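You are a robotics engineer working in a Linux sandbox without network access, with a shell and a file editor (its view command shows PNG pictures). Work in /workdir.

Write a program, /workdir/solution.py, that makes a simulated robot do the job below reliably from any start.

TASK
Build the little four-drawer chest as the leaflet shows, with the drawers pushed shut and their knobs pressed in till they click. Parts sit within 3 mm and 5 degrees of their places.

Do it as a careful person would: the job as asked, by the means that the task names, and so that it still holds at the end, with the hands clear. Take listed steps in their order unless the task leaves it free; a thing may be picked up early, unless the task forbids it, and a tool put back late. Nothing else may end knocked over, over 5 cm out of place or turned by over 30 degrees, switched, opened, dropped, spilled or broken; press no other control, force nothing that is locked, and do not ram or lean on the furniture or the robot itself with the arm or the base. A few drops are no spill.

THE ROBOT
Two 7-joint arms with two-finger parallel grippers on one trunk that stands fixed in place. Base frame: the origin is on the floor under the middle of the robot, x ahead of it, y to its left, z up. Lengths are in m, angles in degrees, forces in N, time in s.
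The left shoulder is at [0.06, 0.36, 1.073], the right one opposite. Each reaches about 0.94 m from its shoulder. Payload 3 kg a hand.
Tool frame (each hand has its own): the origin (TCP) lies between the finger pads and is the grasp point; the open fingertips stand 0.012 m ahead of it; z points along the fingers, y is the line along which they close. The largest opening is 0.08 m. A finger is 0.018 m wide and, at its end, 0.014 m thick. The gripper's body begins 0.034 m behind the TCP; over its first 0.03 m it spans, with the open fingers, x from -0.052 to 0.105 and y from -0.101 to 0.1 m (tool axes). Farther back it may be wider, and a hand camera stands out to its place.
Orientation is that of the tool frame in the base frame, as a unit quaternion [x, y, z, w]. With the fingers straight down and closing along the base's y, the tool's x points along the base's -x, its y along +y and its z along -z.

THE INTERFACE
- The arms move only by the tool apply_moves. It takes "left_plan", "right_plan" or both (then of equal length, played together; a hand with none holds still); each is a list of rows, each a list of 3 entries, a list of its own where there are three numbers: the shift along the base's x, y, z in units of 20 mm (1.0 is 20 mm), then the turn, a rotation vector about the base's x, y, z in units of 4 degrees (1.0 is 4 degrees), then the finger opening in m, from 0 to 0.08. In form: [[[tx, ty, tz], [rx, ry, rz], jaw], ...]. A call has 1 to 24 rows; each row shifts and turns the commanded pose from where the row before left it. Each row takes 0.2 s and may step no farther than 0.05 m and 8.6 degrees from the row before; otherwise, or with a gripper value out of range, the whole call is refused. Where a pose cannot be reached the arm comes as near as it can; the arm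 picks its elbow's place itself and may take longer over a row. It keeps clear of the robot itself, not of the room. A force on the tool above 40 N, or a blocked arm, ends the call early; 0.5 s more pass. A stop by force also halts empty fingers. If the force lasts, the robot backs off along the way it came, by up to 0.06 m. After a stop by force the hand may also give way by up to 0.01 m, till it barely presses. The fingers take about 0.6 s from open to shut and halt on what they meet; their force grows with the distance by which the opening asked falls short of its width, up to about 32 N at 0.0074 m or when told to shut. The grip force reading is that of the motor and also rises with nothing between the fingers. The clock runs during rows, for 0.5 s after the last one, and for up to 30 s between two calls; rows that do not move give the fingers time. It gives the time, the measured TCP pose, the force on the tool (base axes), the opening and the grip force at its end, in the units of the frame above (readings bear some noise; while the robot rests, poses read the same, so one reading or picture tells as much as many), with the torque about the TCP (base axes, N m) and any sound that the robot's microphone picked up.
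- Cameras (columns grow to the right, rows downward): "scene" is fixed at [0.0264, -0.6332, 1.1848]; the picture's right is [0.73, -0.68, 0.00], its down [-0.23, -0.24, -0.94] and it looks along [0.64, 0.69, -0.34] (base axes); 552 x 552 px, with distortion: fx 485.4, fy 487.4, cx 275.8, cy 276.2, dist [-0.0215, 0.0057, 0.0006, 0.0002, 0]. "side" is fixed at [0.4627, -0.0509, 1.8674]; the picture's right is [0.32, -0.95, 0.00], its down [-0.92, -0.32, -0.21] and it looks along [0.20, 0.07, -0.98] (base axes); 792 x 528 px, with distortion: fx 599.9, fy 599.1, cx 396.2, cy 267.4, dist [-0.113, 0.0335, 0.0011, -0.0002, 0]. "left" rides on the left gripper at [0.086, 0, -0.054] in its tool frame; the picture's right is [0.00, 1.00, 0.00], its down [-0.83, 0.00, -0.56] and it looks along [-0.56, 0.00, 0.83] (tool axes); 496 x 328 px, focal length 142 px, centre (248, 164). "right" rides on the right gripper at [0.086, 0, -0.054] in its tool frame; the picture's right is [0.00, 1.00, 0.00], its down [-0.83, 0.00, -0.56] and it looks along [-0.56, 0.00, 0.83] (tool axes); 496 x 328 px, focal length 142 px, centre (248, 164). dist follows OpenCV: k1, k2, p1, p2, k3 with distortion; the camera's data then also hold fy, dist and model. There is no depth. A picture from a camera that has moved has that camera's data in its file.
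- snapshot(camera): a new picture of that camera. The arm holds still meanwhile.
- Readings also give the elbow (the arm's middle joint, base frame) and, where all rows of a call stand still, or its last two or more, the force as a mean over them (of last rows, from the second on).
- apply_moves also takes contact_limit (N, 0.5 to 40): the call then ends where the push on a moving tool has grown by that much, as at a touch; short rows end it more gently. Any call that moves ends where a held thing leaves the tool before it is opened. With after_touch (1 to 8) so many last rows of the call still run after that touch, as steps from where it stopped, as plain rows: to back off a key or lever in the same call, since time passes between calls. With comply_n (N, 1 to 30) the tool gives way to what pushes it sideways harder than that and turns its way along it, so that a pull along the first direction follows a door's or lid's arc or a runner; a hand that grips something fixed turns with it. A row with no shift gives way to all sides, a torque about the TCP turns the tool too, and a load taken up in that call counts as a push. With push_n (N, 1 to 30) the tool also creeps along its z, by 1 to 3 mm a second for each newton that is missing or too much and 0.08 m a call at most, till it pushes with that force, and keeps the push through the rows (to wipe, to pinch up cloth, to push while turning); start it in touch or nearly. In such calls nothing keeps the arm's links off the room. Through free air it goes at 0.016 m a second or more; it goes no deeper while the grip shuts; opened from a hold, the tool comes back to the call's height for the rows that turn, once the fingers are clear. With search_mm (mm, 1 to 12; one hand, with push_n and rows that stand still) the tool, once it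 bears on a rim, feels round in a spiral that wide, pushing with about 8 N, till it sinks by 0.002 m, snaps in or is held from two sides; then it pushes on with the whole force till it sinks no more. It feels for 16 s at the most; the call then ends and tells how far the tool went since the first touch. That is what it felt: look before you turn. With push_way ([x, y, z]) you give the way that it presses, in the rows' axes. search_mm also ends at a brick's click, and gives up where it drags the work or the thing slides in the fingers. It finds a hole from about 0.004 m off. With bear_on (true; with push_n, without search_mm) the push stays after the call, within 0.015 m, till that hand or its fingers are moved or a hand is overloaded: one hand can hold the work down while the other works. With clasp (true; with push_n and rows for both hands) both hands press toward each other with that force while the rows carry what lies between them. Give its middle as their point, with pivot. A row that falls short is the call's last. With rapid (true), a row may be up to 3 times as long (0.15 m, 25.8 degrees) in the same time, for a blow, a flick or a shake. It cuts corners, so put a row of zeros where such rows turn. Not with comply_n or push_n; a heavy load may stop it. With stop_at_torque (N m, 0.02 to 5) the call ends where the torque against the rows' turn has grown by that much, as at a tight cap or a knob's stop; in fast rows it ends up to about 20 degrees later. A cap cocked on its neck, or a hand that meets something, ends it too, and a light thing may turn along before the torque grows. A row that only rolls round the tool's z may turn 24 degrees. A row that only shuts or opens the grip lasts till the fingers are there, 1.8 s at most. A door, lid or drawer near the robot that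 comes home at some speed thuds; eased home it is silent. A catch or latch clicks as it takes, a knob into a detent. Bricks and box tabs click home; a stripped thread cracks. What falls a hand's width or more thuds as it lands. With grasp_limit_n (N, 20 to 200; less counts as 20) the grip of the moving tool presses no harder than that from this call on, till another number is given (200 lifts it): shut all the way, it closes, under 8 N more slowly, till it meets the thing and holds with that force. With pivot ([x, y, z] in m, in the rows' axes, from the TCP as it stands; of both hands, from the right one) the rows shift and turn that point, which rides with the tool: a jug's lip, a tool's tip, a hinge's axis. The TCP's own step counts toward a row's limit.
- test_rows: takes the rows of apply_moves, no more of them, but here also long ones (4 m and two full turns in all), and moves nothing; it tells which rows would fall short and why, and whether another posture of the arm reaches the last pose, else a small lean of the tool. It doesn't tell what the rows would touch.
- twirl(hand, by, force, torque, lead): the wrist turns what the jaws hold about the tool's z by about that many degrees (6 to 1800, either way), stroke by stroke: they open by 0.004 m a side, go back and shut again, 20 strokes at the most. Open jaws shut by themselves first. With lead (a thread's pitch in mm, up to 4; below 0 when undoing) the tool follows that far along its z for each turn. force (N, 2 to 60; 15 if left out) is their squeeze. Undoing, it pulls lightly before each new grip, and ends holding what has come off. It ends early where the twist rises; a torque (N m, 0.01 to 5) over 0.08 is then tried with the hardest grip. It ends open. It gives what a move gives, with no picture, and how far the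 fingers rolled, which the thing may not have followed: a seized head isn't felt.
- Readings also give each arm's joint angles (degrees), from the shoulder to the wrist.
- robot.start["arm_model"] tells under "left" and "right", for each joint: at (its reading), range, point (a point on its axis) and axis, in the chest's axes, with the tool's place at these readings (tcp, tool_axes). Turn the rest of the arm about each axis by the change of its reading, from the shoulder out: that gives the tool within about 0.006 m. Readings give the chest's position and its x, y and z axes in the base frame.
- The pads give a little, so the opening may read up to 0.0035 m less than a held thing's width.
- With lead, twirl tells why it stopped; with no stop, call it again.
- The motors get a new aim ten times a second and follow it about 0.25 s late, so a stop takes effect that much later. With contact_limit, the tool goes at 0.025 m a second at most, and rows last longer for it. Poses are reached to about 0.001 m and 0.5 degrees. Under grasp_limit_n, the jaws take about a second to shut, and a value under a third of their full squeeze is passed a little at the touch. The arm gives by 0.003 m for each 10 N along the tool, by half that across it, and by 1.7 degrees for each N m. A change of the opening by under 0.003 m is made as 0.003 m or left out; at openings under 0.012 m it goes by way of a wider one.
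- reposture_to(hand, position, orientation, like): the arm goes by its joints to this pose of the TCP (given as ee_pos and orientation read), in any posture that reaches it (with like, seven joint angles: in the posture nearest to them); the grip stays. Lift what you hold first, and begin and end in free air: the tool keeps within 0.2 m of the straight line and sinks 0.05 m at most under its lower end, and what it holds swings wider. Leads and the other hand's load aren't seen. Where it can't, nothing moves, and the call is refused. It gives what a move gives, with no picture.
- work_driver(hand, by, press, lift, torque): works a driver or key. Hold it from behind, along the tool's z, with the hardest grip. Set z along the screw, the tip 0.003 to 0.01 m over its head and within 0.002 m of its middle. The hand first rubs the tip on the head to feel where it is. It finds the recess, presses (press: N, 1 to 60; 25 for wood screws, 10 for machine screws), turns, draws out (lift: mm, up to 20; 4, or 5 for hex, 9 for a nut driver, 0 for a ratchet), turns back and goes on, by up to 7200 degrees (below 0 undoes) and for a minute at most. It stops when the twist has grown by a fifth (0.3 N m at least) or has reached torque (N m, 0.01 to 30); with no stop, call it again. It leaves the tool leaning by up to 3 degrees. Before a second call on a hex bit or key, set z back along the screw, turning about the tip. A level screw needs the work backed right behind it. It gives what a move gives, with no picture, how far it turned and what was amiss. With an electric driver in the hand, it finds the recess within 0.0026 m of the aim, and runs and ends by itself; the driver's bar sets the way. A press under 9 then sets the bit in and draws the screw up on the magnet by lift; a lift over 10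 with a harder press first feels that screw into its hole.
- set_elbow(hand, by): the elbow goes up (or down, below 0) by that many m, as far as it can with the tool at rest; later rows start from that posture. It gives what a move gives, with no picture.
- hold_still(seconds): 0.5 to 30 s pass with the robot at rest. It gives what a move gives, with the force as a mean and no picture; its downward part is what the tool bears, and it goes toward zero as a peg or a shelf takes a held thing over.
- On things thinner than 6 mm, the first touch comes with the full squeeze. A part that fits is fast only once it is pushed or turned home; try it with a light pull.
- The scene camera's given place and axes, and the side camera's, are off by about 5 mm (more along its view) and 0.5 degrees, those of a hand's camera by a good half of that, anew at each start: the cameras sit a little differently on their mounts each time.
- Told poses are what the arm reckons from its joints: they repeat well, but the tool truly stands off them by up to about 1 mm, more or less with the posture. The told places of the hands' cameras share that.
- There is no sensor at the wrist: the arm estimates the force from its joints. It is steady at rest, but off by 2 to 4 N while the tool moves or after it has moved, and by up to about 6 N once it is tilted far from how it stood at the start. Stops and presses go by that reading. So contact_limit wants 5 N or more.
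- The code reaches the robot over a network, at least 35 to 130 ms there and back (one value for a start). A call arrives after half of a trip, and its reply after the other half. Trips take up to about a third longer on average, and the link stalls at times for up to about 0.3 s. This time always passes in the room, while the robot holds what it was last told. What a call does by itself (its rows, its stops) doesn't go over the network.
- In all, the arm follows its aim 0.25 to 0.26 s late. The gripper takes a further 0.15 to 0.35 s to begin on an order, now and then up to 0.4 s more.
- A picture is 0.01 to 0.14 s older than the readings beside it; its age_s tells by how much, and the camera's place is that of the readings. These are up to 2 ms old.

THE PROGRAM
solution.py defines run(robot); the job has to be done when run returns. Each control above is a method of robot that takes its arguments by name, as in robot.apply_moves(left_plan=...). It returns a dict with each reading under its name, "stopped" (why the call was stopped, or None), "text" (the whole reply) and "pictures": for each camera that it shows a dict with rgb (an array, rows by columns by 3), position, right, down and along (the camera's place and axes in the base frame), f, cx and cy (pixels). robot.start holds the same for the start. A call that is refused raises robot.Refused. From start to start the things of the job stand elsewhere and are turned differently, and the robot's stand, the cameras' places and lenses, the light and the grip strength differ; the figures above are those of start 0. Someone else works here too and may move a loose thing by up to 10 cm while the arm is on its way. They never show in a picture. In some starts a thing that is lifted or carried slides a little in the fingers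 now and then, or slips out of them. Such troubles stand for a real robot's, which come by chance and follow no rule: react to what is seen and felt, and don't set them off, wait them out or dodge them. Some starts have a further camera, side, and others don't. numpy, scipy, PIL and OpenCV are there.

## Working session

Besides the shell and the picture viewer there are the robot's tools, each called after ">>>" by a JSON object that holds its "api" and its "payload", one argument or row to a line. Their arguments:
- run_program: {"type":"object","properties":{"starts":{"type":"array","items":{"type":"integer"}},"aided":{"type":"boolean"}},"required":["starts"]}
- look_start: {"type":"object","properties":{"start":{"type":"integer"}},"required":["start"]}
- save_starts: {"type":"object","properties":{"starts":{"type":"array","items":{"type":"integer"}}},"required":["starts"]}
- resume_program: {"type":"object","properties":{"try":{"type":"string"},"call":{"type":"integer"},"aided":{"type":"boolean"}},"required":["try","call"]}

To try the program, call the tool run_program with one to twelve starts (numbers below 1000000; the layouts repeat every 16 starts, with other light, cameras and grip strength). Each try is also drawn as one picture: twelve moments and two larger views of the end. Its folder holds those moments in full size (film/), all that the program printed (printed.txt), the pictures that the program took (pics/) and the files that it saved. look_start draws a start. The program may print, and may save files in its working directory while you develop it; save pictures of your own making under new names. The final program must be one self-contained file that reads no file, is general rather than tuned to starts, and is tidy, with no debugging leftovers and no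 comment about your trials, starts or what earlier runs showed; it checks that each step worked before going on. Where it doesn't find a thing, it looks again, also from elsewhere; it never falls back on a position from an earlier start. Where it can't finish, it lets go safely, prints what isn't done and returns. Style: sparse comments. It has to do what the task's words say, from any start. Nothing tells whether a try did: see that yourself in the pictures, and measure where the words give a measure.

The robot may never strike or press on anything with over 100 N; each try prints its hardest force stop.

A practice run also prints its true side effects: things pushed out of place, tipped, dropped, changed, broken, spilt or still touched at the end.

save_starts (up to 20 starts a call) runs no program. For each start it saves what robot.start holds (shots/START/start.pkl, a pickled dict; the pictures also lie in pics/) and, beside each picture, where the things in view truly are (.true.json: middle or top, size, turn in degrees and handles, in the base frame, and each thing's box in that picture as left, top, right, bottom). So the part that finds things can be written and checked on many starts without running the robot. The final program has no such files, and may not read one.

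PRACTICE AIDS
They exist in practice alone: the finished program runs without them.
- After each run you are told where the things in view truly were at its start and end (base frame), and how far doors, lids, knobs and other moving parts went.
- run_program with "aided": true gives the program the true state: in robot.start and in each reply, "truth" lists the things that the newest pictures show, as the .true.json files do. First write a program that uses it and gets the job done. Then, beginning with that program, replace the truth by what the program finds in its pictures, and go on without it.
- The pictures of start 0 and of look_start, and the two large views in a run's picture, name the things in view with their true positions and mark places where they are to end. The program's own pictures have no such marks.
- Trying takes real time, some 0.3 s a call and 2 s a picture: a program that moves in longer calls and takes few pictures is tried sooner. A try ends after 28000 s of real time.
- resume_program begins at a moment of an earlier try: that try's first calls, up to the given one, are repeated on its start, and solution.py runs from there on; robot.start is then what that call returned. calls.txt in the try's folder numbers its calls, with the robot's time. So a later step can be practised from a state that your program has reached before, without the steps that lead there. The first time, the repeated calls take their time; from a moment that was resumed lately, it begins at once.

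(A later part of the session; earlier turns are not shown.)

```bash
cd /workdir && cat src/g_world.py src/h_mover.py src/i_seer.py
```

```text
# ---------------------------------------------------------------- the bench and what is on it

FACING = turn("z", -90)
GOOD = 0.45
DOWEL_SEATS = [mm(x, 0, 104) for x in (-PITCH, PITCH)]
DRAWER_SEATS = [mm(x, -3.5, z) for z in (22, 73) for x in (-PITCH / 2, PITCH / 2)]
KNOB_SEAT = mm(0, -52, 22)


class Part(Thing):
    """A part of the chest; seat is its pose on the plinth, home its pose on the rack or board that holds it."""

    def __init__(self, name, shape, seat=None, holder=None, home=None):
        super().__init__(name, shape)
        self.seat, self.holder, self.home = seat, holder, home
        self.fitted, self.origin, self.gripped = False, None, None


class World:
    def __init__(self):
        self.bench, self.leaflet = Thing("bench", BENCH), Thing("leaflet", BENCH)
        self.rack, self.board = rack, board = Thing("rack", RACK), Thing("board", BOARD)
        self.chest = Part("plinth", PLINTH, np.eye(4))
        self.panels = [Part("left side panel", LEFT_SIDE, mm(-PITCH, 3, 14), rack, mm(-99, -82, 9)),
                       Part("right side panel", RIGHT_SIDE, mm(PITCH, 3, 14), rack, mm(31, -82, 9)),
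                       Part("middle panel", MIDDLE, mm(0, -3.5, 14), rack, mm(-34, -85, 9)),
                       Part("back panel", BACK, mm(0, 47.3, 22), rack, mm(106, -70, 9) @ turn("z", 90))]
        self.dowels = [Part("dowel", DOWEL) for _ in DOWEL_SEATS]
        self.top = Part("top", TOP, mm(0, 0, 118))
        self.drawers = [Part("drawer", DRAWER, None, board, mm(x, 47, 9)) for x in COLUMNS]
        self.knobs = [Part("knob", KNOB, None, board, mm(x - 0.6, -79, 18)) for x in COLUMNS]
        self.parts = [self.chest, *self.panels, *self.dowels, self.top, *self.drawers, *self.knobs]
        self.walls = joined([(PLINTH, np.eye(4))] + [(part.shape, part.seat) for part in self.panels])
        self.carcass = joined([(self.walls, np.eye(4)), (TOP, self.top.seat)])

    @property
    def level(self):
        return self.bench.pose[2, 3]

    @property
    def scene(self):
        """Everything with a known pose that can hide something."""
        return [t for t in [self.rack, self.board] + self.parts if t.pose is not None]

    @property
    def fitted(self):
        return [part for part in self.parts if part.fitted]

    def obstacles(self, *but):
        return [t for t in self.scene + [self.bench, self.leaflet] if t.pose is not None and not t.hand and t not in but]

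    def ground(self, point):
        """The height of the flat surface under a point."""
        for plate in (self.rack, self.board):
            p = move(inv(plate.pose), point)
            if (np.abs(p[:2]) < plate.shape.high[:2]).all():
                return plate.pose[2, 3] + 9 * MM
        return self.level

    def stood(self, pose, shape):
        """The pose raised or lowered till the shape rests on the surface under its middle."""
        return raised(pose, self.ground(move(pose, shape.middle)) - move(pose, shape.points)[:, 2].min())

    def vacant(self, part, pose, margin=-2.5 * MM):
        core = move(pose, 0.75 * part.shape.points + 0.25 * part.shape.middle)
        return not any(touch(part.shape, pose, t.shape, t.pose, margin)
                       or t in self.parts and t.shape.distance(move(inv(t.pose), core)).min() == 0
                       for t in self.obstacles(part, self.leaflet, *self.fitted * (part is self.chest)))

    def attach(self, part, seat):
        """Notes the part as fitted. Those of the carcass become one shape with the plinth."""
        part.seat, part.fitted, part.hand = seat, True, None
        if part.holder is not self.board:
            part.pose = None
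            built = [(p.shape, p.seat) for p in self.fitted if p.holder is not self.board]
            self.chest.shape = joined([(PLINTH, np.eye(4))] + built)
        self.follow_chest()

    def follow_chest(self):
        for part in self.drawers + self.knobs:
            if part.fitted:
                part.pose = self.chest.pose @ part.seat

    def chart(self, views, scene=()):
        return Chart(views, self.bench.pose, (-0.04, 0.42, -0.56, 0.56), scene=scene)

    def best_views(self, views, thing):
        points, others = move(thing.pose, thing.shape.points[::7]), [t for t in self.scene if t is not thing]
        return sorted(views, key=lambda v: -v.sees(points, others).sum() / apart(v.camera, thing.pose)[0] ** 2)[:4]

    def choose(self, views, thing, poses, spread=ON_BENCH, enough=GOOD):
        """Gives the thing the best matching of the poses, or none."""
        outcomes = [(0.0, None)]
        for thing.pose in poses:
            fit(self.best_views(views, thing), {thing: spread}, self.scene)
            outcomes.append((thing.match * thing.count / (thing.count + 15), thing.pose))
        thing.match, thing.pose = max(outcomes, key=lambda o: o[0])
        if thing.match < enough:
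            thing.pose = None
        return thing.pose is not None

    def find_fixtures(self, views):
        """Finds rack and board, each as one shape with the parts that it holds."""
        chart, found = self.chart(views), []
        for plate in (self.rack, self.board):
            stored = [(part.shape, part.home) for part in self.parts if part.holder is plate]
            loaded = Thing(plate.name, joined([(plate.shape, np.eye(4))] + stored, 3))
            poses = [T for lift in range(-16, 9, 4) for _, T in chart.scan(loaded.shape, mm(0, 0, lift), np.arange(-115, -64, 1.5), 2)]
            self.choose(views, loaded, poses, sigmas(20, 20, 5, 0, 0, 10), 0.3)
            found.append(loaded)
        if all(loaded.pose is not None for loaded in found):
            self.rack.pose, self.board.pose = (loaded.pose for loaded in found)
            self.set_level((self.rack.pose[2, 3] + self.board.pose[2, 3]) / 2)
            return True

    def set_level(self, z):
        self.bench.pose = at_height(self.bench.pose, z)
        for thing in self.scene:
            thing.pose = self.stood(thing.pose, thing.shape) if thing in self.parts else at_height(thing.pose, z)

    def find_leaflet(self, views):
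        """The leaflet as steps that lean back from its white foot."""
        chart = Chart(views, self.bench.pose, (0.28, 0.46, -0.56, 0.56), 4 * MM, self.scene)
        light = chart.blend(0, lambda picture: picture.min(2, keepdims=True), 0.1)[..., 0]
        white = ndimage.binary_opening(light > 0.75 * np.percentile(light, 96), iterations=2)
        cells = chart.corner + np.argwhere(white & (white.sum(1, keepdims=True) > 25)) * chart.cell
        if len(cells):
            front, y = cells[:, 0].min(), np.median(cells[:, 1])
            boxes = [(front + 0.3 * z, 0.6, y - 0.33, y + 0.33, z, z + 0.03) for z in np.arange(0, 0.3, 0.03)]
            self.leaflet.shape, self.leaflet.pose = Shape(np.array(boxes) / MM, step=12), self.bench.pose

    def find_by_edges(self, views, part):
        chart, poses = self.chart(views), []
        for lift in (0, 9):
            for score, T in chart.scan(part.shape, mm(0, 0, lift), np.arange(0, 360, 3), 12):
                if abs(self.ground(T[:3, 3]) - T[2, 3]) < 2 * MM and self.vacant(part, T, -5 * MM):
                    poses.append((score, T))
        poses = [T @ turn("z", a) for _, T in sorted(poses, key=lambda p: -p[0])[:3] for a in (0, 180)]
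        poses += [T for T in [part.origin] if T is not None and self.vacant(part, T)]
        poses = [T for T in poses if part.pose is None or T[:3, 0] @ part.pose[:3, 0] > 0]
        if self.choose(views, part, poses) and part.shape is PLINTH and self.slot_contrast(views) < 0:
            self.choose(views, part, [part.pose @ turn("z", 180)])
        return part.pose is not None

    def slot_contrast(self, views):
        """The plinth's slots are darker than its face, so this is below 0 if it is taken the wrong way round."""
        spots = np.array([(x + dx, y + dy, 22) for x, y in ((0, -46.7), (-PITCH, 53.2), (PITCH, 53.2))
                          for dx in (-3, 0, 3) for dy in (-1, 0, 1)]) * MM
        slots, faces = (move(self.chest.pose, spots * (a, a, 1)) for a in (1, -1))
        total = count = 0
        for view in views:
            dark, light = (np.log(view.sample(view.project(p)[None]).mean(2)[0].clip(0) + 5) for p in (slots, faces))
            weight = view.sees(slots + MM * UP, self.scene) * view.sees(faces + MM * UP, self.scene)
            weight = weight / apart(view.camera, self.chest.pose)[0] ** 4
            total, count = total + weight @ (light - dark), count + weight.sum()
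        return total / (count + 1e-6)

    def find_dowel(self, views, dowel):
        """Dowels are too thin for a scan of edges: it takes pale spots with a bright top, and fits the edges there."""
        others = [part for part in self.obstacles(dowel) if part in self.parts]
        chart, outcomes = self.chart(views, others), [(0.075, None)]
        for lift in (0, 0.009):
            body = np.minimum(*(chart.blend(lift + z, paleness) for z in (0.018, 0.028)))
            score = cv2.GaussianBlur(np.sqrt(body * chart.blend(lift + 0.03, glint)), (0, 0), 1)
            score -= np.maximum(*(cv2.morphologyEx(score, cv2.MORPH_OPEN, np.ones(n)) for n in ((1, 13), (13, 1))))
            score -= 2 * ndimage.median_filter(score, 15)
            for cell in peaks(score, 7, 20):
                dowel.pose = frame(chart.points(cell, lift)[0])
                room = min(part.shape.distance(move(inv(part.pose) @ dowel.pose, DOWEL.middle / 2)) for part in others)
                grounds = [self.ground(p) for p in move(dowel.pose, DOWEL.points[::6])]
                if score[tuple(cell)] > 0.09 and room > 5 * MM and np.abs(grounds - dowel.pose[2, 3]).min() < 2 * MM:
                    locate(self.best_views(views, dowel), dowel, sigmas(6, 6, 0, 0, 0, 0), self.scene)
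                    worth = score[tuple(cell)] * dowel.match * dowel.count / (dowel.count + 15)
                    if self.vacant(dowel, raised(dowel.pose, 4 * MM), -1.5 * MM):
                        outcomes.append((worth, dowel.pose))
        dowel.match, dowel.pose = max(outcomes, key=lambda o: o[0])
        return dowel.pose is not None

    def find_knob(self, views, knob):
        """Knobs shine too much for a scan of edges: it matches their plan with what has the colour of brass."""
        chart = self.chart(views, [part for part in self.obstacles(knob) if part in self.parts])
        outcomes, yaws = [(0.1, None)], np.arange(0, 360, 7.5)
        grid = np.mgrid[-22:22.1:0.5, -22:22.1:0.5, 0:1].reshape(3, -1).T * MM
        for lift in (0, 0.009):
            brass, scores = chart.blend(lift + 0.009, brassiness)[..., 0], []
            for yaw in yaws:
                spots = move(turn("z", -yaw), grid)[:, None]
                plan = ((spots > KNOB.solids[..., 0]) & (spots < KNOB.solids[..., 1])).all(2).any(1).reshape(89, 89)
                plan = cv2.GaussianBlur(plan.astype(np.float32), (0, 0), 2)[::4, ::4]
                rim = cv2.dilate(plan, np.ones((7, 7))) - plan
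                scores.append(cv2.filter2D(brass, -1, plan / plan.sum() - rim / rim.sum()))
            best = np.max(scores, 0)
            for i, j in peaks(best, 9, 12):
                yaw = yaws[np.argmax([score[i, j] for score in scores])]
                pose = frame(chart.points((i, j), lift + 0.009)[0], self.bench.pose[:3, :3]) @ turn("z", yaw)
                if abs(self.ground(pose[:3, 3]) - self.level - lift) < 2 * MM and self.vacant(knob, pose):
                    outcomes.append((best[i, j], pose))
        knob.match, knob.pose = max(outcomes, key=lambda o: o[0])
        return knob.pose is not None

    def find(self, views, part):
        return {DOWEL: self.find_dowel, KNOB: self.find_knob}.get(part.shape, self.find_by_edges)(views, part)

    def take_stock(self, views, eyes):
        """Finds the parts, then refines them together with the cameras. Returns those not found."""
        stored = [part for part in self.parts if part.holder]
        for part in stored:
            part.pose = part.holder.pose @ part.home
        for part in (self.chest, self.top):
            self.find_by_edges(views, part)
        for lift in (2, 2, 0):
            free = {thing: sigmas(2, 2, lift, 0, 0, 1) for thing in self.scene}
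            fit(views, free | {eye: sigmas(1, 1, 1, 0.3, 0.3, 0.3) for eye in eyes}, reaches=(2, 1.2))
            sunk = [p.pose[2, 3] - self.stood(p.pose, p.shape)[2, 3] for p in self.scene if p in self.parts]
            self.set_level((self.rack.pose[2, 3] + self.board.pose[2, 3]) / 2 + np.median(sunk))
        for dowel in self.dowels:
            self.find_dowel(views, dowel)
        self.find_leaflet(views)
        return [part for part in self.parts if part.pose is None]


# ---------------------------------------------------------------- moving among the things

REST_POSTURE = np.radians([0, -6, 0, 130, 0, 55, 0])
HAND_BODY = [(-24, 24, -105, 105, -106, -33), (-55, -20, -19, 19, -83, -39), (20, 90, -15, 15, -101, -60),
             (74, 96, -14, 14, -62, -45), (80, 107, -14, 14, -80, -57), (-48, 48, -48, 48, -230, -106)]


@functools.lru_cache(None)
def hand_shape(jaw_mm):
    j = jaw_mm / 2
    finger = [(-9, 9, j, j + 14.5, -6, 12.4), (-10.5, 10.5, j + 2, j + 20, -14, -6), (-11, 11, j + 6, j + 26, -36, -14)]
    return Shape(finger + [(a, b, -d, -c, e, f) for a, b, c, d, e, f in finger] + HAND_BODY, step=4)


def hand_at(T, jaw):
    return Thing("hand", hand_shape(round(jaw / MM)), T)


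def clear(poses, jaw, things, margin=MM, held=None):
    """Whether the hand, and what it holds, keeps off the things at all these poses."""
    movers = [hand_at(np.eye(4), jaw)] + [held] * bool(held)
    return not any(touch(m.shape, T @ m.pose, t.shape, t.pose, margin) for T in poses for m in movers for t in things)


def stretch(arm, T):
    """How far the wrist is from the shoulder with the tool at T."""
    return np.linalg.norm(move(T, (0, 0, -0.21)) - arm.chain.shoulder)


def in_range(arm, poses):
    return all(stretch(arm, T) < 0.81 for T in poses)


class Mover:
    """Picks arms, postures and routes. An option is (arm, the tool poses it has to follow, a note for the caller)."""

    def __init__(self, robot):
        self.robot, self.world = robot, World()
        self.arms = make_arms(robot, self.world.bench)
        self.steadying = None

    def obstacles(self, arm, *but):
        other = arm.other
        return self.world.obstacles(*but) + [hand_at(other.pose, other.jaw)] * (other is self.steadying)

    def nearest_arms(self, *poses):
        return sorted(self.arms, key=lambda arm: max(np.linalg.norm(T[:3, 3] - arm.chain.shoulder) for T in poses))

    def home(self, arm):
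        heading, (x, y, _) = yaw_of(self.world.bench.pose), arm.chain.shoulder
        return flat(x, y, self.world.level + 0.33, heading) @ tool_at((0.35, 0, 0.02), 0)

    def aloft(self, arm, T):
        """A pose over T that has room for a change of posture: high, off the leaflet and not too near the shoulder."""
        bench = self.world.bench.pose
        x, y, _ = move(inv(bench), T[:3, 3])
        if arm.other is self.steadying:
            y = (y + move(inv(bench), self.home(arm)[:3, 3])[1]) / 2
        poses = [frame(move(bench, (x, y, 0.32)), T[:3, :3]) for x in np.arange(min(x, 0.1), 0.2, 0.02)]
        return next((pose for pose in poses if stretch(arm, pose) > 0.27), poses[-1])

    def routes(self, arm, B):
        """Ways to B that keep clear of things: across at the level of either end, or as little above it as may be."""
        A, things, jaw = arm.pose, self.obstacles(arm), max(arm.jaw, arm.width)
        d, levels = between(A, B), sorted((A[2, 3], B[2, 3]), reverse=True)
        inward, along = self.world.bench.pose[:3, :2].T
        bends = [inward * (inward @ d[:3]), along * (along @ d[:3]), d[:3] / 2 - 0.08 * inward]
        halves = [np.r_[bend, d[3:] / 2] for bend in bends]
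        if apart(A, B)[1] > 170:
            halves += [np.r_[bend, d[3:] / 2 - np.pi * unit(d[3:])] for bend in [d[:3] / 2] + bends]
        for margin, low in itertools.product((0.011, 0.002, 0), levels[:1 + int(abs(d[2]) > 0.03)]):
            vias = [[]] + [[nudged(A, half)] for half in halves]
            for z in np.arange(low, max(low + 0.01, self.world.level + 0.42), 0.012):
                if not vias or z > low + 0.01 and not clear([at_height(A, z), at_height(B, z)], jaw, things, 0):
                    break
                blocked = []
                for via in vias:
                    legs = [at_height(T, z) for T in [A, *via, B]]
                    checked = [A] * int(z < A[2, 3]) + legs + [B] * int(z < B[2, 3])
                    if clear(sampled(checked, 0.015, 8), jaw, things, margin, arm.held):
                        yield legs + [B]
                    else:
                        blocked.append(via)
                vias = blocked

    def route(self, arm, B, may_strain=True):
        """A way to B that the arm can follow, if possible with ease."""
        strained = []
        for way in self.routes(arm, B):
            if self.ease(arm, [arm.pose] + way, arm.joints[None])[0] <= 0:
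                strained.append(way)
            elif arm.can_follow(*way):
                return way
        return next((way for way in strained if may_strain and arm.can_follow(*way)), None)

    def try_travel(self, arm, T, jaw=None, may_strain=True):
        way = self.route(arm, T, may_strain)
        if way:
            arm.go(*way, pace=0.03 if arm.held else 0.045, jaw=jaw)
        off, angle = apart(arm.pose, T)
        return off < 0.006 and angle < 3

    def travel(self, arm, T):
        if not (self.try_travel(arm, T) or self.try_travel(arm, T)):
            raise Trouble(f"the {arm.hand} hand did not get to its place")

    def retire(self, arm):
        home = self.home(arm)
        if arm is not self.steadying and apart(arm.pose, home)[0] > 0.03:
            arm.raise_elbow()
            if not self.try_travel(arm, home, may_strain=False) and not arm.held:
                self.reposture(arm, home, REST_POSTURE)

    def leave_chest(self):
        if self.steadying:
            arm, self.steadying = self.steadying, None
            arm.shift(UP * 0.04, 0.008)
            self.retire(arm)

    def swing_up(self, arm):
        """Lifts the hand by turning the whole arm about its shoulder, which no limit of the wrist can hinder."""
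        shoulder, way = arm.chain.shoulder, [arm.pose]
        axis = unit(np.cross(arm.pose[:3, 3] - shoulder, UP))
        step = frame(shoulder, Rotation.from_rotvec(0.06 * axis).as_matrix()) @ frame(-shoulder)
        while way[-1][2, 3] < self.world.level + 0.26 and len(way) < 20:
            way.append(step @ way[-1])
        if clear(way, arm.width, self.obstacles(arm), 0.005) and arm.can_follow(*way):
            return not arm.go(*way)["stopped"]

    def reposture(self, arm, T, like):
        here, home = arm.pose, self.home(arm)[:3, 3]
        places = (home, (home + here[:3, 3]) / 2 + 0.07 * UP)
        starts = [self.aloft(arm, here)] + [frame(p, here[:3, :3]) for p in places]
        try:
            if any(self.try_travel(arm, start, may_strain=False) for start in starts) or self.swing_up(arm):
                leeway = arm.leeway(np.linspace(arm.joints, like, 9))
                return leeway.min() >= min(0, leeway[0]) and bool(arm.reposture(T, like))
        except Trouble:
            return False

    def ease(self, arm, poses, q):
        """For each posture at the first pose: its least margin, in degrees, while it follows the poses."""
        things = self.world.obstacles(self.world.leaflet)
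        worst = np.full(len(q), 25.0)
        for T in sampled(poses, 0.08, 20)[1:] or poses:
            alive = worst > 0
            if not alive.any():
                break
            q = q.copy()
            q[alive], reached, joints = arm.chain.solve(T, q[alive], 5)
            forearm = np.linspace(joints[:, 3], joints[:, 5], 4, axis=1)
            room = np.min([t.shape.distance(move(inv(t.pose), forearm)) for t in things], (0, 2)) - 0.07
            elbow = np.min([joints[:, 3, 2] - arm.chain.shoulder[2] + 0.06, 0.115 - arm.chain.swing(joints),
                            arm.leeway(q[alive]) - 0.01], 0)
            twist = 75 - np.degrees(np.abs(q[alive, 2]))
            worst[alive] = np.min([worst[alive], arm.chain.margin(q[alive]), twist, room * 500, elbow * 200], 0) * reached
        return worst

    def postures(self, arm, poses):
        """Postures at the first pose from which the arm can follow the poses, the easiest first."""
        if not in_range(arm, poses):
            return []
        seeds = np.random.default_rng(0).uniform(*arm.chain.limits.T, (32, 7)) * (0.3, 0.5, 0.2, 1, 1, 0.8, 1)
        seeds[:, 0] += np.arctan2(*(poses[0][:2, 3] - arm.chain.shoulder[:2])[::-1])
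        q, reached, _ = arm.chain.solve(poses[0], seeds, 30)
        q = q[reached & (np.abs(q[:, 2]) < 1.2)]
        ease = self.ease(arm, poses[:1] + poses, q)
        kept = []
        for i in np.argsort(10 * np.abs(q[:, 2]) + 2 * np.abs(q[:, 4]) - ease):
            if ease[i] > 3 and all(np.abs(q[i] - other).max() > 0.5 for other in kept):
                kept.append(q[i])
        return kept

    def can_do(self, arm, poses):
        way = self.route(arm, poses[0])
        return way is not None and arm.can_follow(*way, *poses[1:])

    def choose(self, options):
        """The first option that its arm can follow, after a change of posture if need be; None if there is none."""
        later = []
        for arm in set(self.arms) - {self.steadying}:
            arm.raise_elbow()
        for option in options:
            arm, poses, _ = option
            if not in_range(arm, poses):
                continue
            levels = (max(arm.pose[2, 3], self.world.level + 0.18), poses[0][2, 3] + 0.03)
            ways = ([arm.pose, at_height(arm.pose, z), at_height(poses[0], z)] + poses for z in levels)
            if any(self.ease(arm, way, arm.joints[None])[0] > 3 for way in ways):
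                self.retire(arm.other)
                if self.can_do(arm, poses):
                    return option
            later.append(option)
            if len(later) % 6 == 0 and (option := self.choose_posture(later[-6:])):
                return option
        return self.choose_posture(later[len(later) // 6 * 6:])

    def choose_posture(self, options):
        for option in options:
            arm, poses, _ = option
            high = self.aloft(arm, poses[0])
            for q in [] if arm.held else self.postures(arm, [high] + poses)[:2]:
                self.retire(arm.other)
                if self.reposture(arm, high, q) and self.can_do(arm, poses):
                    return option


# ---------------------------------------------------------------- looking

# Places of the hand over the bench: x, y, z, heading, tilt.
SURVEY = [(0.14, 0.27, 0.21, 0, 0), (0.17, 0.20, 0.21, -70, 0), (0.17, 0.30, 0.21, 70, 0), (0.22, 0.25, 0.21, 0, 20),
          (0.13, 0.03, 0.21, 0, 0), (0.20, 0.00, 0.19, -50, 15), (0.20, -0.02, 0.19, 50, 15),
          (0.17, -0.20, 0.17, 0, 0), (0.20, -0.19, 0.17, 70, 0), (0.23, -0.30, 0.17, 0, 15), (0.20, -0.34, 0.17, -70, 0)]
STANDING = sigmas(1.5, 1.5, 0.5, 0, 0, 1.5)


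class Seer(Mover):
    def views_from(self, places):
        views = []
        for x, y, z, heading, tilt in places:
            poses = [self.world.bench.pose @ tool_at((x, y, z + dz), heading, tilt) for dz in (0, 0.05, 0.1)]
            option = self.choose((arm, [T], None) for T in poses for arm in self.nearest_arms(T)
                                 if arm is not self.steadying and not arm.held
                                 and clear([T], OPEN, self.obstacles(arm), 0.015))
            if option:
                arm, (T,), _ = option
                self.try_travel(arm, T, OPEN)
                views.append(arm.look())
        return views

    def find_bench(self):
        views = [View(self.robot.start["pictures"][arm.hand], arm.eye, arm.width, arm.other.pose) for arm in self.arms]
        for view in views:
            calibrate_on_fingers(view)
        level = min(arm.chain.shoulder[2] for arm in self.arms) - 0.29
        for bearing in (0, -45, 45):
            mat = find_mat(views, level)
            self.world.bench.pose = turn("z", bearing) @ frame((0.5, 0, level)) if mat is None else mat
            views += self.views_from([(0, -0.1, 0.25, 0, 0), (0.13, 0.1, 0.25, 0, 0)])
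            mat = find_mat(views, level)
            if mat is not None:
                self.world.bench.pose = find_mat(views, bench_height(views, mat))
                return
        raise Trouble("the work mat was not found")

    def survey(self):
        world, views = self.world, []
        for offset in ((0, 0, 0, 0, 0), (-0.04, 0.05, 0.02, 0, 0), (0, -0.06, 0, -20, 0)):
            views += self.views_from(np.add(SURVEY, offset))
            if world.find_fixtures(views):
                break
        else:
            raise Trouble("rack and board were not found")
        for part in world.take_stock(views, [arm.eye for arm in self.arms]):
            self.search(part)

    def search(self, part):
        """Looks for a part round the place where it was last known, then all over the bench."""
        rounds, views, last = [SURVEY, np.add(SURVEY, (-0.03, 0.06, -0.04, 20, 0))], [], part.pose
        if last is not None:
            x, y, _ = move(inv(self.world.bench.pose), last[:3, 3])
            x = np.clip(x, 0.05, 0.22)
            rounds.insert(0, [(x, y, 0.16, heading, 10) for heading in (-60, 0, 60)])
        for places in rounds:
            views += self.views_from(places)
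            if self.world.find(views, part):
                return self.world.follow_chest()
            part.pose = last
        raise Trouble(f"the {part.name} was not found")

    def sight(self, view, thing, enough=GOOD):
        """Refines the pose of a thing that stands on something; returns by how much it was off."""
        before, spin = thing.pose, 0 if thing.shape in (DOWEL, KNOB) else 0.03 / thing.shape.radius
        spreads = [sigmas(size, size, 0, 0, 0, min(size * spin, 17)) for size in (7, 25)]
        if refine(view, thing, STANDING, spreads, self.world.scene) < enough:
            thing.pose = before
            raise Trouble(f"the {thing.name} is not where it was", thing)
        if thing.shape is DOWEL:
            thing.pose = frame(thing.pose[:3, 3], before[:3, :3])
        self.world.follow_chest()
        return np.linalg.norm(thing.pose[:3, 3] - before[:3, 3])

    def triangulate(self, arm, view, dowel):
        """One view hardly tells how far away a dowel stands, so the hand rolls aside for a second one."""
        here, level, things = arm.aim, dowel.pose[2, 3], self.obstacles(arm)
        for height, angle in itertools.product((0, 0.03), (80, -80, 45, -45)):
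            way = [raised(here, height), raised(here, height) @ turn("z", angle)]
            camera = move(way[1], arm.eye.pose[:3, 3])
            hidden = any(t.shape.hides(move(inv(t.pose), camera), move(inv(t.pose) @ dowel.pose, [DOWEL.middle]))[0]
                         for t in things if t is not dowel)
            if not hidden and clear(sampled(way, 0.015, 9), arm.jaw, things, 0.005) and arm.can_follow(*way):
                arm.go(*way)
                locate([view, arm.look()], dowel, sigmas(6, 6, 2, 0, 0, 0), self.world.scene)
                dowel.pose = at_height(dowel.pose, level)
                return arm.go(way[0], here)

    def sight_held(self, view, part):
        """Measures how the part lies between the fingers, where it may have slid or swung."""
        near = hinged(sigmas(1.2, 0.3, 1.2, 0.3, 0.8, 0.3), part.gripped)
        wide = [hinged(sigmas(x, 0, z, 0, swing, 0), part.gripped) for x, z, swing in ((2, 2, 7), (9, 9, 2))]
        if part.shape is DOWEL:  # dowel and knob are too small for the picture to tell how far away they are
            near, wide = sigmas(0.3, 0.7, 0.2, 0, 0, 0), []
        elif part.shape is KNOB:
            near, *wide = (sigmas(x, y, 0, 0, 0, 0, part.pose[:3, :3]) for x, y in ((0.3, 1), (0, 6)))
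        part.pose = part.gripped
        if refine(view, part, near, wide, self.world.scene) < 0.4:
            part.pose = part.gripped
        elif apart(part.pose, part.gripped)[0] > 2.5 * MM:
            part.gripped = part.pose
```

```bash
cd /workdir && cat src/j_handler.py
```

```text
# ---------------------------------------------------------------- picking up and putting down

# The tool's pose in the part's frame, the opening to come with, the width read when it is held,
# and how far off the middle the open fingers come down.
Grip = namedtuple("Grip", "pose jaw width aside", defaults=[0])
Carry = namedtuple("Carry", "part grip way risk")
FRONT_TILT = 47


def grips(point, headings, tilts, jaw, width, flip=False):
    return [Grip(tool_at(np.array(point) * MM, heading, tilt, flip), jaw * MM, width * MM)
            for tilt in tilts for heading in headings]


PANEL_GRIPS = grips((0, 0, 90), (90, -90), (0, 15, 28), 32, 12)
BACK_GRIPS = [grip for x in (-34, 34) for grip in grips((x, 0, 87.5), (0, 180), (0, 12), 22, 6)]
DOWEL_GRIPS = [grip._replace(pose=grip.pose @ mm(x, 0, 0)) for tilt, x in ((0, 0), (20, 0), (0, 4), (0, -4), (36, 0))
               for grip in grips((0, 0, 31), range(0, 360, 30), (tilt,), 24, 7)]
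TOP_GRIPS = grips((0, 0, 33), (0, 180), (0, 20, 35), 40, 14)
DRAWER_GRIPS = [grip._replace(aside=aside * MM) for jaw, aside in ((59, 0), (59, 1.2), (59, -1.2), (57, 0))
                for grip in grips((0, -43.5, 41), (90,), (FRONT_TILT,), jaw, 54, True)]
KNOB_GRIPS = grips((0, -11, 11), (90,), (FRONT_TILT,), 30, 16.5, True)
SHIFTING_GRIPS = {DRAWER: grips((0, -42, 44), (0, 180), (0, 15), 26, 9),
                  KNOB: grips((0, -6.7, 8.5), (90, -90), (0,), 30, 16.5) + grips((0, 0, 8), (0, 180), (0, 15), 38, 25.4)
                  + grips((0, -6.7, 10.5), (90, -90), (20,), 30, 16.5)}
# Offsets in mm at which a held part feels for its opening: along the finger pads, and across them.
PECKS = [(0, 0), (1.6, 0), (-1.6, 0), (0, 1.3), (0, -1.3), (3.2, 0), (-3.2, 0), (4.8, 0), (-4.8, 0)]


def backed(T, height):
    """The tool drawn back along its fingers till it is so much higher."""
    return shifted(T, T[:3, 2] * height / T[2, 2])


def taking(part, grip):
    return part.pose @ grip.pose @ frame((0, grip.aside, 0))


def safest_first(options):
    """Puts off the options with little room for the fingers, and even more those that have failed before."""
    later = []
    for option in options:
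        if option[2].risk:
            later.append(option)
        else:
            yield option
    yield from sorted(later, key=lambda option: option[2].risk)


def lifted(take):
    """Where the tool takes a thing first: up, and a hand that leans far also back, from under what overhangs it."""
    return backed(raised(take, 0.012), 0.03 * (take[2, 2] > -0.72))


def fingertip(T):
    """The lowest point of the shut fingers."""
    x, y = -np.sign(T[2, :2]) * (np.abs(T[2, :2]) > 0.1)
    return move(T, (0.009 * x, 0.0145 * y, 0.0124))


def leaning(corner, roll, pitch):
    """A panel's lean that makes one corner of its foot the lowest point."""
    return frame(corner) @ turn("y", np.sign(corner[0]) * roll) @ turn("x", -np.sign(corner[1]) * pitch) @ frame(-corner)


def misfit(shape, T, seat):
    """How far the lower part of a shape is from its seat, as a share of what is allowed."""
    points = shape.points[shape.points[:, 2] < 0.02]
    return np.abs((move(T, points) - move(seat, points)) / (0.003, 0.003, 0.0025)).max()


class Handler(Seer):
    def __init__(self, robot):
        super().__init__(robot)
        self.misses = []

    def carries(self, parts, grips, ref, way):
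        """Options for taking one of the parts along the way, a list of its poses in the frame of ref."""
        for part, grip in itertools.product(parts, grips):
            take, put = taking(part, grip), [ref.pose @ X @ grip.pose for X in way]
            top = max(take[2, 3] + part.shape.high[2] + 0.03, put[0][2, 3])
            poses = [backed(take, 0.045), take, lifted(take), at_height(lifted(take), top), at_height(put[0], top), *put]
            fetching = sampled([take, poses[0], raised(poses[0], 0.08), *poses[:4]], 0.015, 9)
            for arm in self.nearest_arms(take, put[-1]):
                if (arm is not self.steadying and in_range(arm, poses) and clear(fetching, grip.jaw, self.obstacles(arm))
                        and clear(sampled(poses[4:], 0.015, 9), grip.jaw, self.obstacles(arm, part))):
                    tight = part.shape is DOWEL and not clear(fetching[:4], grip.jaw, self.obstacles(arm, part), 3 * MM)
                    failed = sum(apart(take, T)[0] < 2 * MM and abs(take[:3, 1] @ T[:3, 1]) > 0.99 for T in self.misses)
                    yield arm, poses, Carry(part, grip, way, tight + 2 * failed)

    def fetch(self, options):
        """Picks up the part of the first option that works; returns the arm and the way for it, or None."""
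        option = self.choose(safest_first(options))
        if option:
            arm, _, carry = option
            self.grasp(arm, carry.part, carry.grip)
            return arm, carry.way

    def grasp(self, arm, part, grip):
        take = functools.partial(taking, part, grip)
        hover = move(part.pose, part.shape.points)[:, 2].max() - take()[2, 3] + 0.022
        arm.jaw, planned = grip.jaw, part.pose
        self.travel(arm, backed(take(), max(hover + 0.02, 0.045)))
        for _ in range(4):
            view = arm.look()
            moved = self.sight(view, part)
            if np.any(np.greater(apart(planned, part.pose), (0.012, 8))):
                raise Trouble(f"the {part.name} has been moved")
            if moved < 1.5 * MM and arm.pose[2, 3] < take()[2, 3] + hover + 0.01:
                break
            arm.go(backed(take(), hover), pace=0.02)
        if part.shape is DOWEL:
            self.triangulate(arm, view, part)
            arm.go(backed(take(), hover - 0.006), pace=0.02)
        if arm.feel(between(arm.aim, take())[:3]) and arm.pose[2, 3] > take()[2, 3] + 2.5 * MM:
            self.misses.append(take())
            raise Trouble(f"the fingers met something on their way to the {part.name}", part)
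        for tries_left in (1, 0):
            arm.grip(0)
            arm.rest()
            excess = arm.width - grip.width
            if abs(excess) < 3 * MM:
                break
            arm.grip(grip.jaw)
            if excess < 0 or not tries_left:
                self.misses.append(take())
                raise Trouble(f"the fingers missed the {part.name}", part)
            arm.shift(UP * 2 * MM)  # they may have shut on its holder
        arm.grip_used, arm.held, part.origin = grip, part, part.pose
        offset = (inv(arm.pose) @ take())[:3, 3] * (1, 0, 1)
        part.pose = part.gripped = shifted(inv(grip.pose), offset)
        part.hand = arm.hand
        taken = arm.aim
        arm.go(raised(taken, 0.012), lifted(taken), pace=0.008)

    def release(self, arm, away):
        part, arm.held = arm.held, None
        part.pose, part.hand = arm.pose @ part.pose, None
        arm.grip(arm.grip_used.jaw)
        arm.rest(1)
        arm.shift(away, 0.01)

    def tool_for(self, arm, pose):
        return pose @ inv(arm.held.pose)

    def short(self, arm, pose, way):
        """How far the held part still has to go along the way to get to a pose."""
        return between(arm.pose @ arm.held.pose, pose)[:3] @ way

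    def advance(self, arm, pose, limit=6):
        """Moves the held part to a pose, by the hand's true lean, unless it touches something first."""
        reached = frame(arm.aim[:3, 3], arm.pose[:3, :3]) @ arm.held.pose
        return arm.feel(between(reached, pose)[:3], limit)

    def observe(self, arm, ref):
        """Measures the held part and the chest in one picture."""
        view, chest = arm.look(), self.world.chest
        self.sight_held(view, arm.held)
        if arm.held.shape is DRAWER and (arm.grip_used.pose @ arm.held.pose)[2, 3] < -6 * MM:
            raise Trouble("the drawer has slid to the fingertips")
        if arm.held is not self.world.top and self.sight(view, chest, 0.4) > 0.012:  # the top hides it
            raise Trouble("the chest has been moved")
        if ref is not chest:
            ref.pose, play = chest.pose @ ref.seat, 1.5 if ref.shape is DOWEL_HOLE else 0.7  # a side panel may lean
            fit([view], {ref: sigmas(play, 0.7, 0, 0, 0, 0.5, chest.pose[:3, :3])}, self.world.scene, (2, 1.2))

    def align(self, arm, ref, X, standoff=None):
        """Brings the held part to X in the frame of ref, as the hand's camera sees the two."""
        for look in range(4):
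            self.observe(arm, ref)
            goal = self.tool_for(arm, ref.pose @ X)
            off, angle = apart(arm.aim, goal)
            if look and off < MM and angle < 0.4:
                break
            if standoff is not None and (off > 4 * MM or angle > 2):
                arm.go(self.tool_for(arm, ref.pose @ standoff), pace=0.008)
            arm.go(goal, pace=0.008)

    def enter(self, arm, goal, way, depth):
        """Gets the held part into an opening that begins so far before the goal; feels for it if need be."""
        aside, start = arm.pose[:3, 1], depth + 0.003
        across, inside = unit(np.cross(aside, way)), depth - np.clip(depth / 4, 0.003, 0.007)
        for a, b in PECKS:
            offset = (a * across + b * aside) * MM
            if not self.advance(arm, shifted(goal, offset - way * start)):
                self.advance(arm, shifted(goal, offset - way * max(depth - 0.022, -0.004)))
            if self.short(arm, goal, way) > inside:
                arm.press(way, 9, 3)
            if self.short(arm, goal, way) < inside:
                arm.held.pose = arm.held.gripped = shifted(arm.held.pose, -offset @ arm.pose[:3, :3])
                return True
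            start = self.short(arm, goal, way) + 0.003
            arm.shift(-way * 0.005)
        self.advance(arm, shifted(goal, -way * inside))
        arm.press(way, 9, 2, search_mm=3)
        return self.short(arm, goal, way) < inside

    def corner_first(self, arm, goal, corner):
        """Dips a corner of the leaning panel into its slot, slides it to the slot's end and side, and rights it."""
        side, end = np.sign(corner[:2])
        stages = [(-2, -2.5, 5, 1.5), (-2, 1, 5, 1.5), (-2, 2, 5, 0), (1.5, 2, 5, 0), (2.5, 2, 0, 0)]
        poses = [goal @ mm(side * x, end * y, 7) @ leaning(corner, roll, pitch) for x, y, roll, pitch in stages]
        arm.go(self.tool_for(arm, raised(poses[0], 0.008)), pace=0.008)
        self.advance(arm, raised(poses[0], -0.005), 5)
        tools = sampled([self.tool_for(arm, T) for T in poses], 0.002, 1)
        arm.play([between(A, B) for A, B in zip(tools, tools[1:])], push_n=6, push_way=[0, 0, -1])

    def lower(self, arm, seat, depth, corner=None):
        """Lowers the held part into its seat on the chest, which it enters so far above it."""
        part, chest = arm.held, self.world.chest
        ref = Part("hole", DOWEL_HOLE, frame(seat[:3, 3])) if part.shape is DOWEL else chest
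        above = raised(seat, depth + 0.018)
        self.travel(arm, self.tool_for(arm, chest.pose @ above))
        for _ in range(3):
            self.align(arm, ref, raised(inv(ref.seat) @ seat, depth + 0.01))
            goal = ref.pose @ inv(ref.seat) @ seat
            if corner is not None:
                self.corner_first(arm, goal, corner)
            elif self.enter(arm, goal, -UP, depth) and self.short(arm, goal, -UP) > 2 * MM:
                arm.feel(-UP * (self.short(arm, goal, -UP) + 0.004), 12)
            arm.press(-UP, 12, 3)
            # A part that is well inside is not lifted again, as that would lift its seat too.
            inside = abs(self.short(arm, goal, -UP)) < (0.6 * depth if corner is None else 1.8 * MM)
            if not inside:
                self.observe(arm, chest)
            if inside or misfit(part.shape, arm.pose @ part.pose, chest.pose @ seat) < 1:
                high = part.shape is DOWEL or self.short(arm, goal, -UP) > 2 * MM
                self.release(arm, UP * 0.04)
                if high:
                    self.tamp(arm, part, goal)
                self.world.attach(part, seat)
                return self.sight(arm.look(), chest, 0.35)
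            arm.shift(UP * (depth + 0.012 - self.short(arm, goal, -UP)), 0.006)
        arm.go(self.tool_for(arm, chest.pose @ above), pace=0.008)
        raise Trouble(f"the {part.name} does not go into its seat", chest)

    def tamp(self, arm, part, goal):
        """Pushes a part down to the goal with the shut fingertips, which also feel whether it is there."""
        head = move(goal, (0, 0, part.shape.high[2]))

        def proud():
            return fingertip(arm.pose)[2] - head[2]

        arm.grip(0)
        self.try_travel(arm, tool_at(head + UP * 0.04, yaw_of(arm.aim) + 180))
        arm.go(shifted(arm.aim, (head - fingertip(arm.aim)) * (1, 1, 0)), pace=0.015)
        arm.feel(-UP * (proud() + 0.003))
        arm.press(-UP, 12, 5)
        if proud() > 1.2 * MM:
            arm.press(-UP, 30, 8, bear_on=True)
            for _ in range(15):
                before = proud()
                arm.call("hold_still", seconds=6)
                if before - proud() < 0.2 * MM:
                    break
        left = proud()
        arm.shift(UP * 0.048, 0.008)
        if left < -5 * MM:
            raise Trouble(f"the {part.name} is not in its seat", part)
        if left > 3 * MM:
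            print(f"The {part.name} stands {left / MM:.0f} mm proud of its place.")

    def set_down(self, arm, pose, height=0.018):
        """Sets the held part down by feel, from so high over its place."""
        part = arm.held
        self.travel(arm, self.tool_for(arm, raised(pose, height)))
        self.sight_held(arm.look(), part)
        arm.go(self.tool_for(arm, raised(pose, height)), pace=0.008)
        arm.feel(-UP * (height + 0.008), 5)
        self.release(arm, UP * 0.04)
        part.pose = pose
        self.sight(arm.look(), part)

    def put_back(self, arm):
        """Returns what the hand holds to where it was taken, else sets it down on what is below."""
        part = arm.held
        for alone, height in itertools.product((False, True), (0.06, 0.03, 0.09)):
            if alone:
                self.leave_chest()
            if self.route(arm, self.tool_for(arm, raised(part.origin, height))):
                return self.set_down(arm, part.origin, height)
        arm.feel(-UP * (move(arm.pose @ part.pose, part.shape.points)[:, 2].min() - self.world.level + 0.005), 5)
        self.release(arm, UP * 0.04)
        raise Trouble(f"the {part.name} could not be put back", part)

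    def let_go(self, arm):
        """Frees the hand of what it holds, or draws it back from what it is close to."""
        if arm.held:
            self.put_back(arm)
        elif arm is not self.steadying and not clear([arm.pose], arm.width, self.obstacles(arm), 0.004):
            arm.shift(-arm.pose[:3, 2] * 0.04, 0.01)

    def relocate(self, part, grips, places):
        """Sets the part down at the first of the places that an arm can take it to."""
        bench = self.world.bench
        for T in places:
            taken = self.fetch(self.carries([part], grips, bench, [inv(bench.pose) @ X for X in (raised(T, 0.015), T)]))
            if taken:
                self.set_down(taken[0], T)
                return True
```

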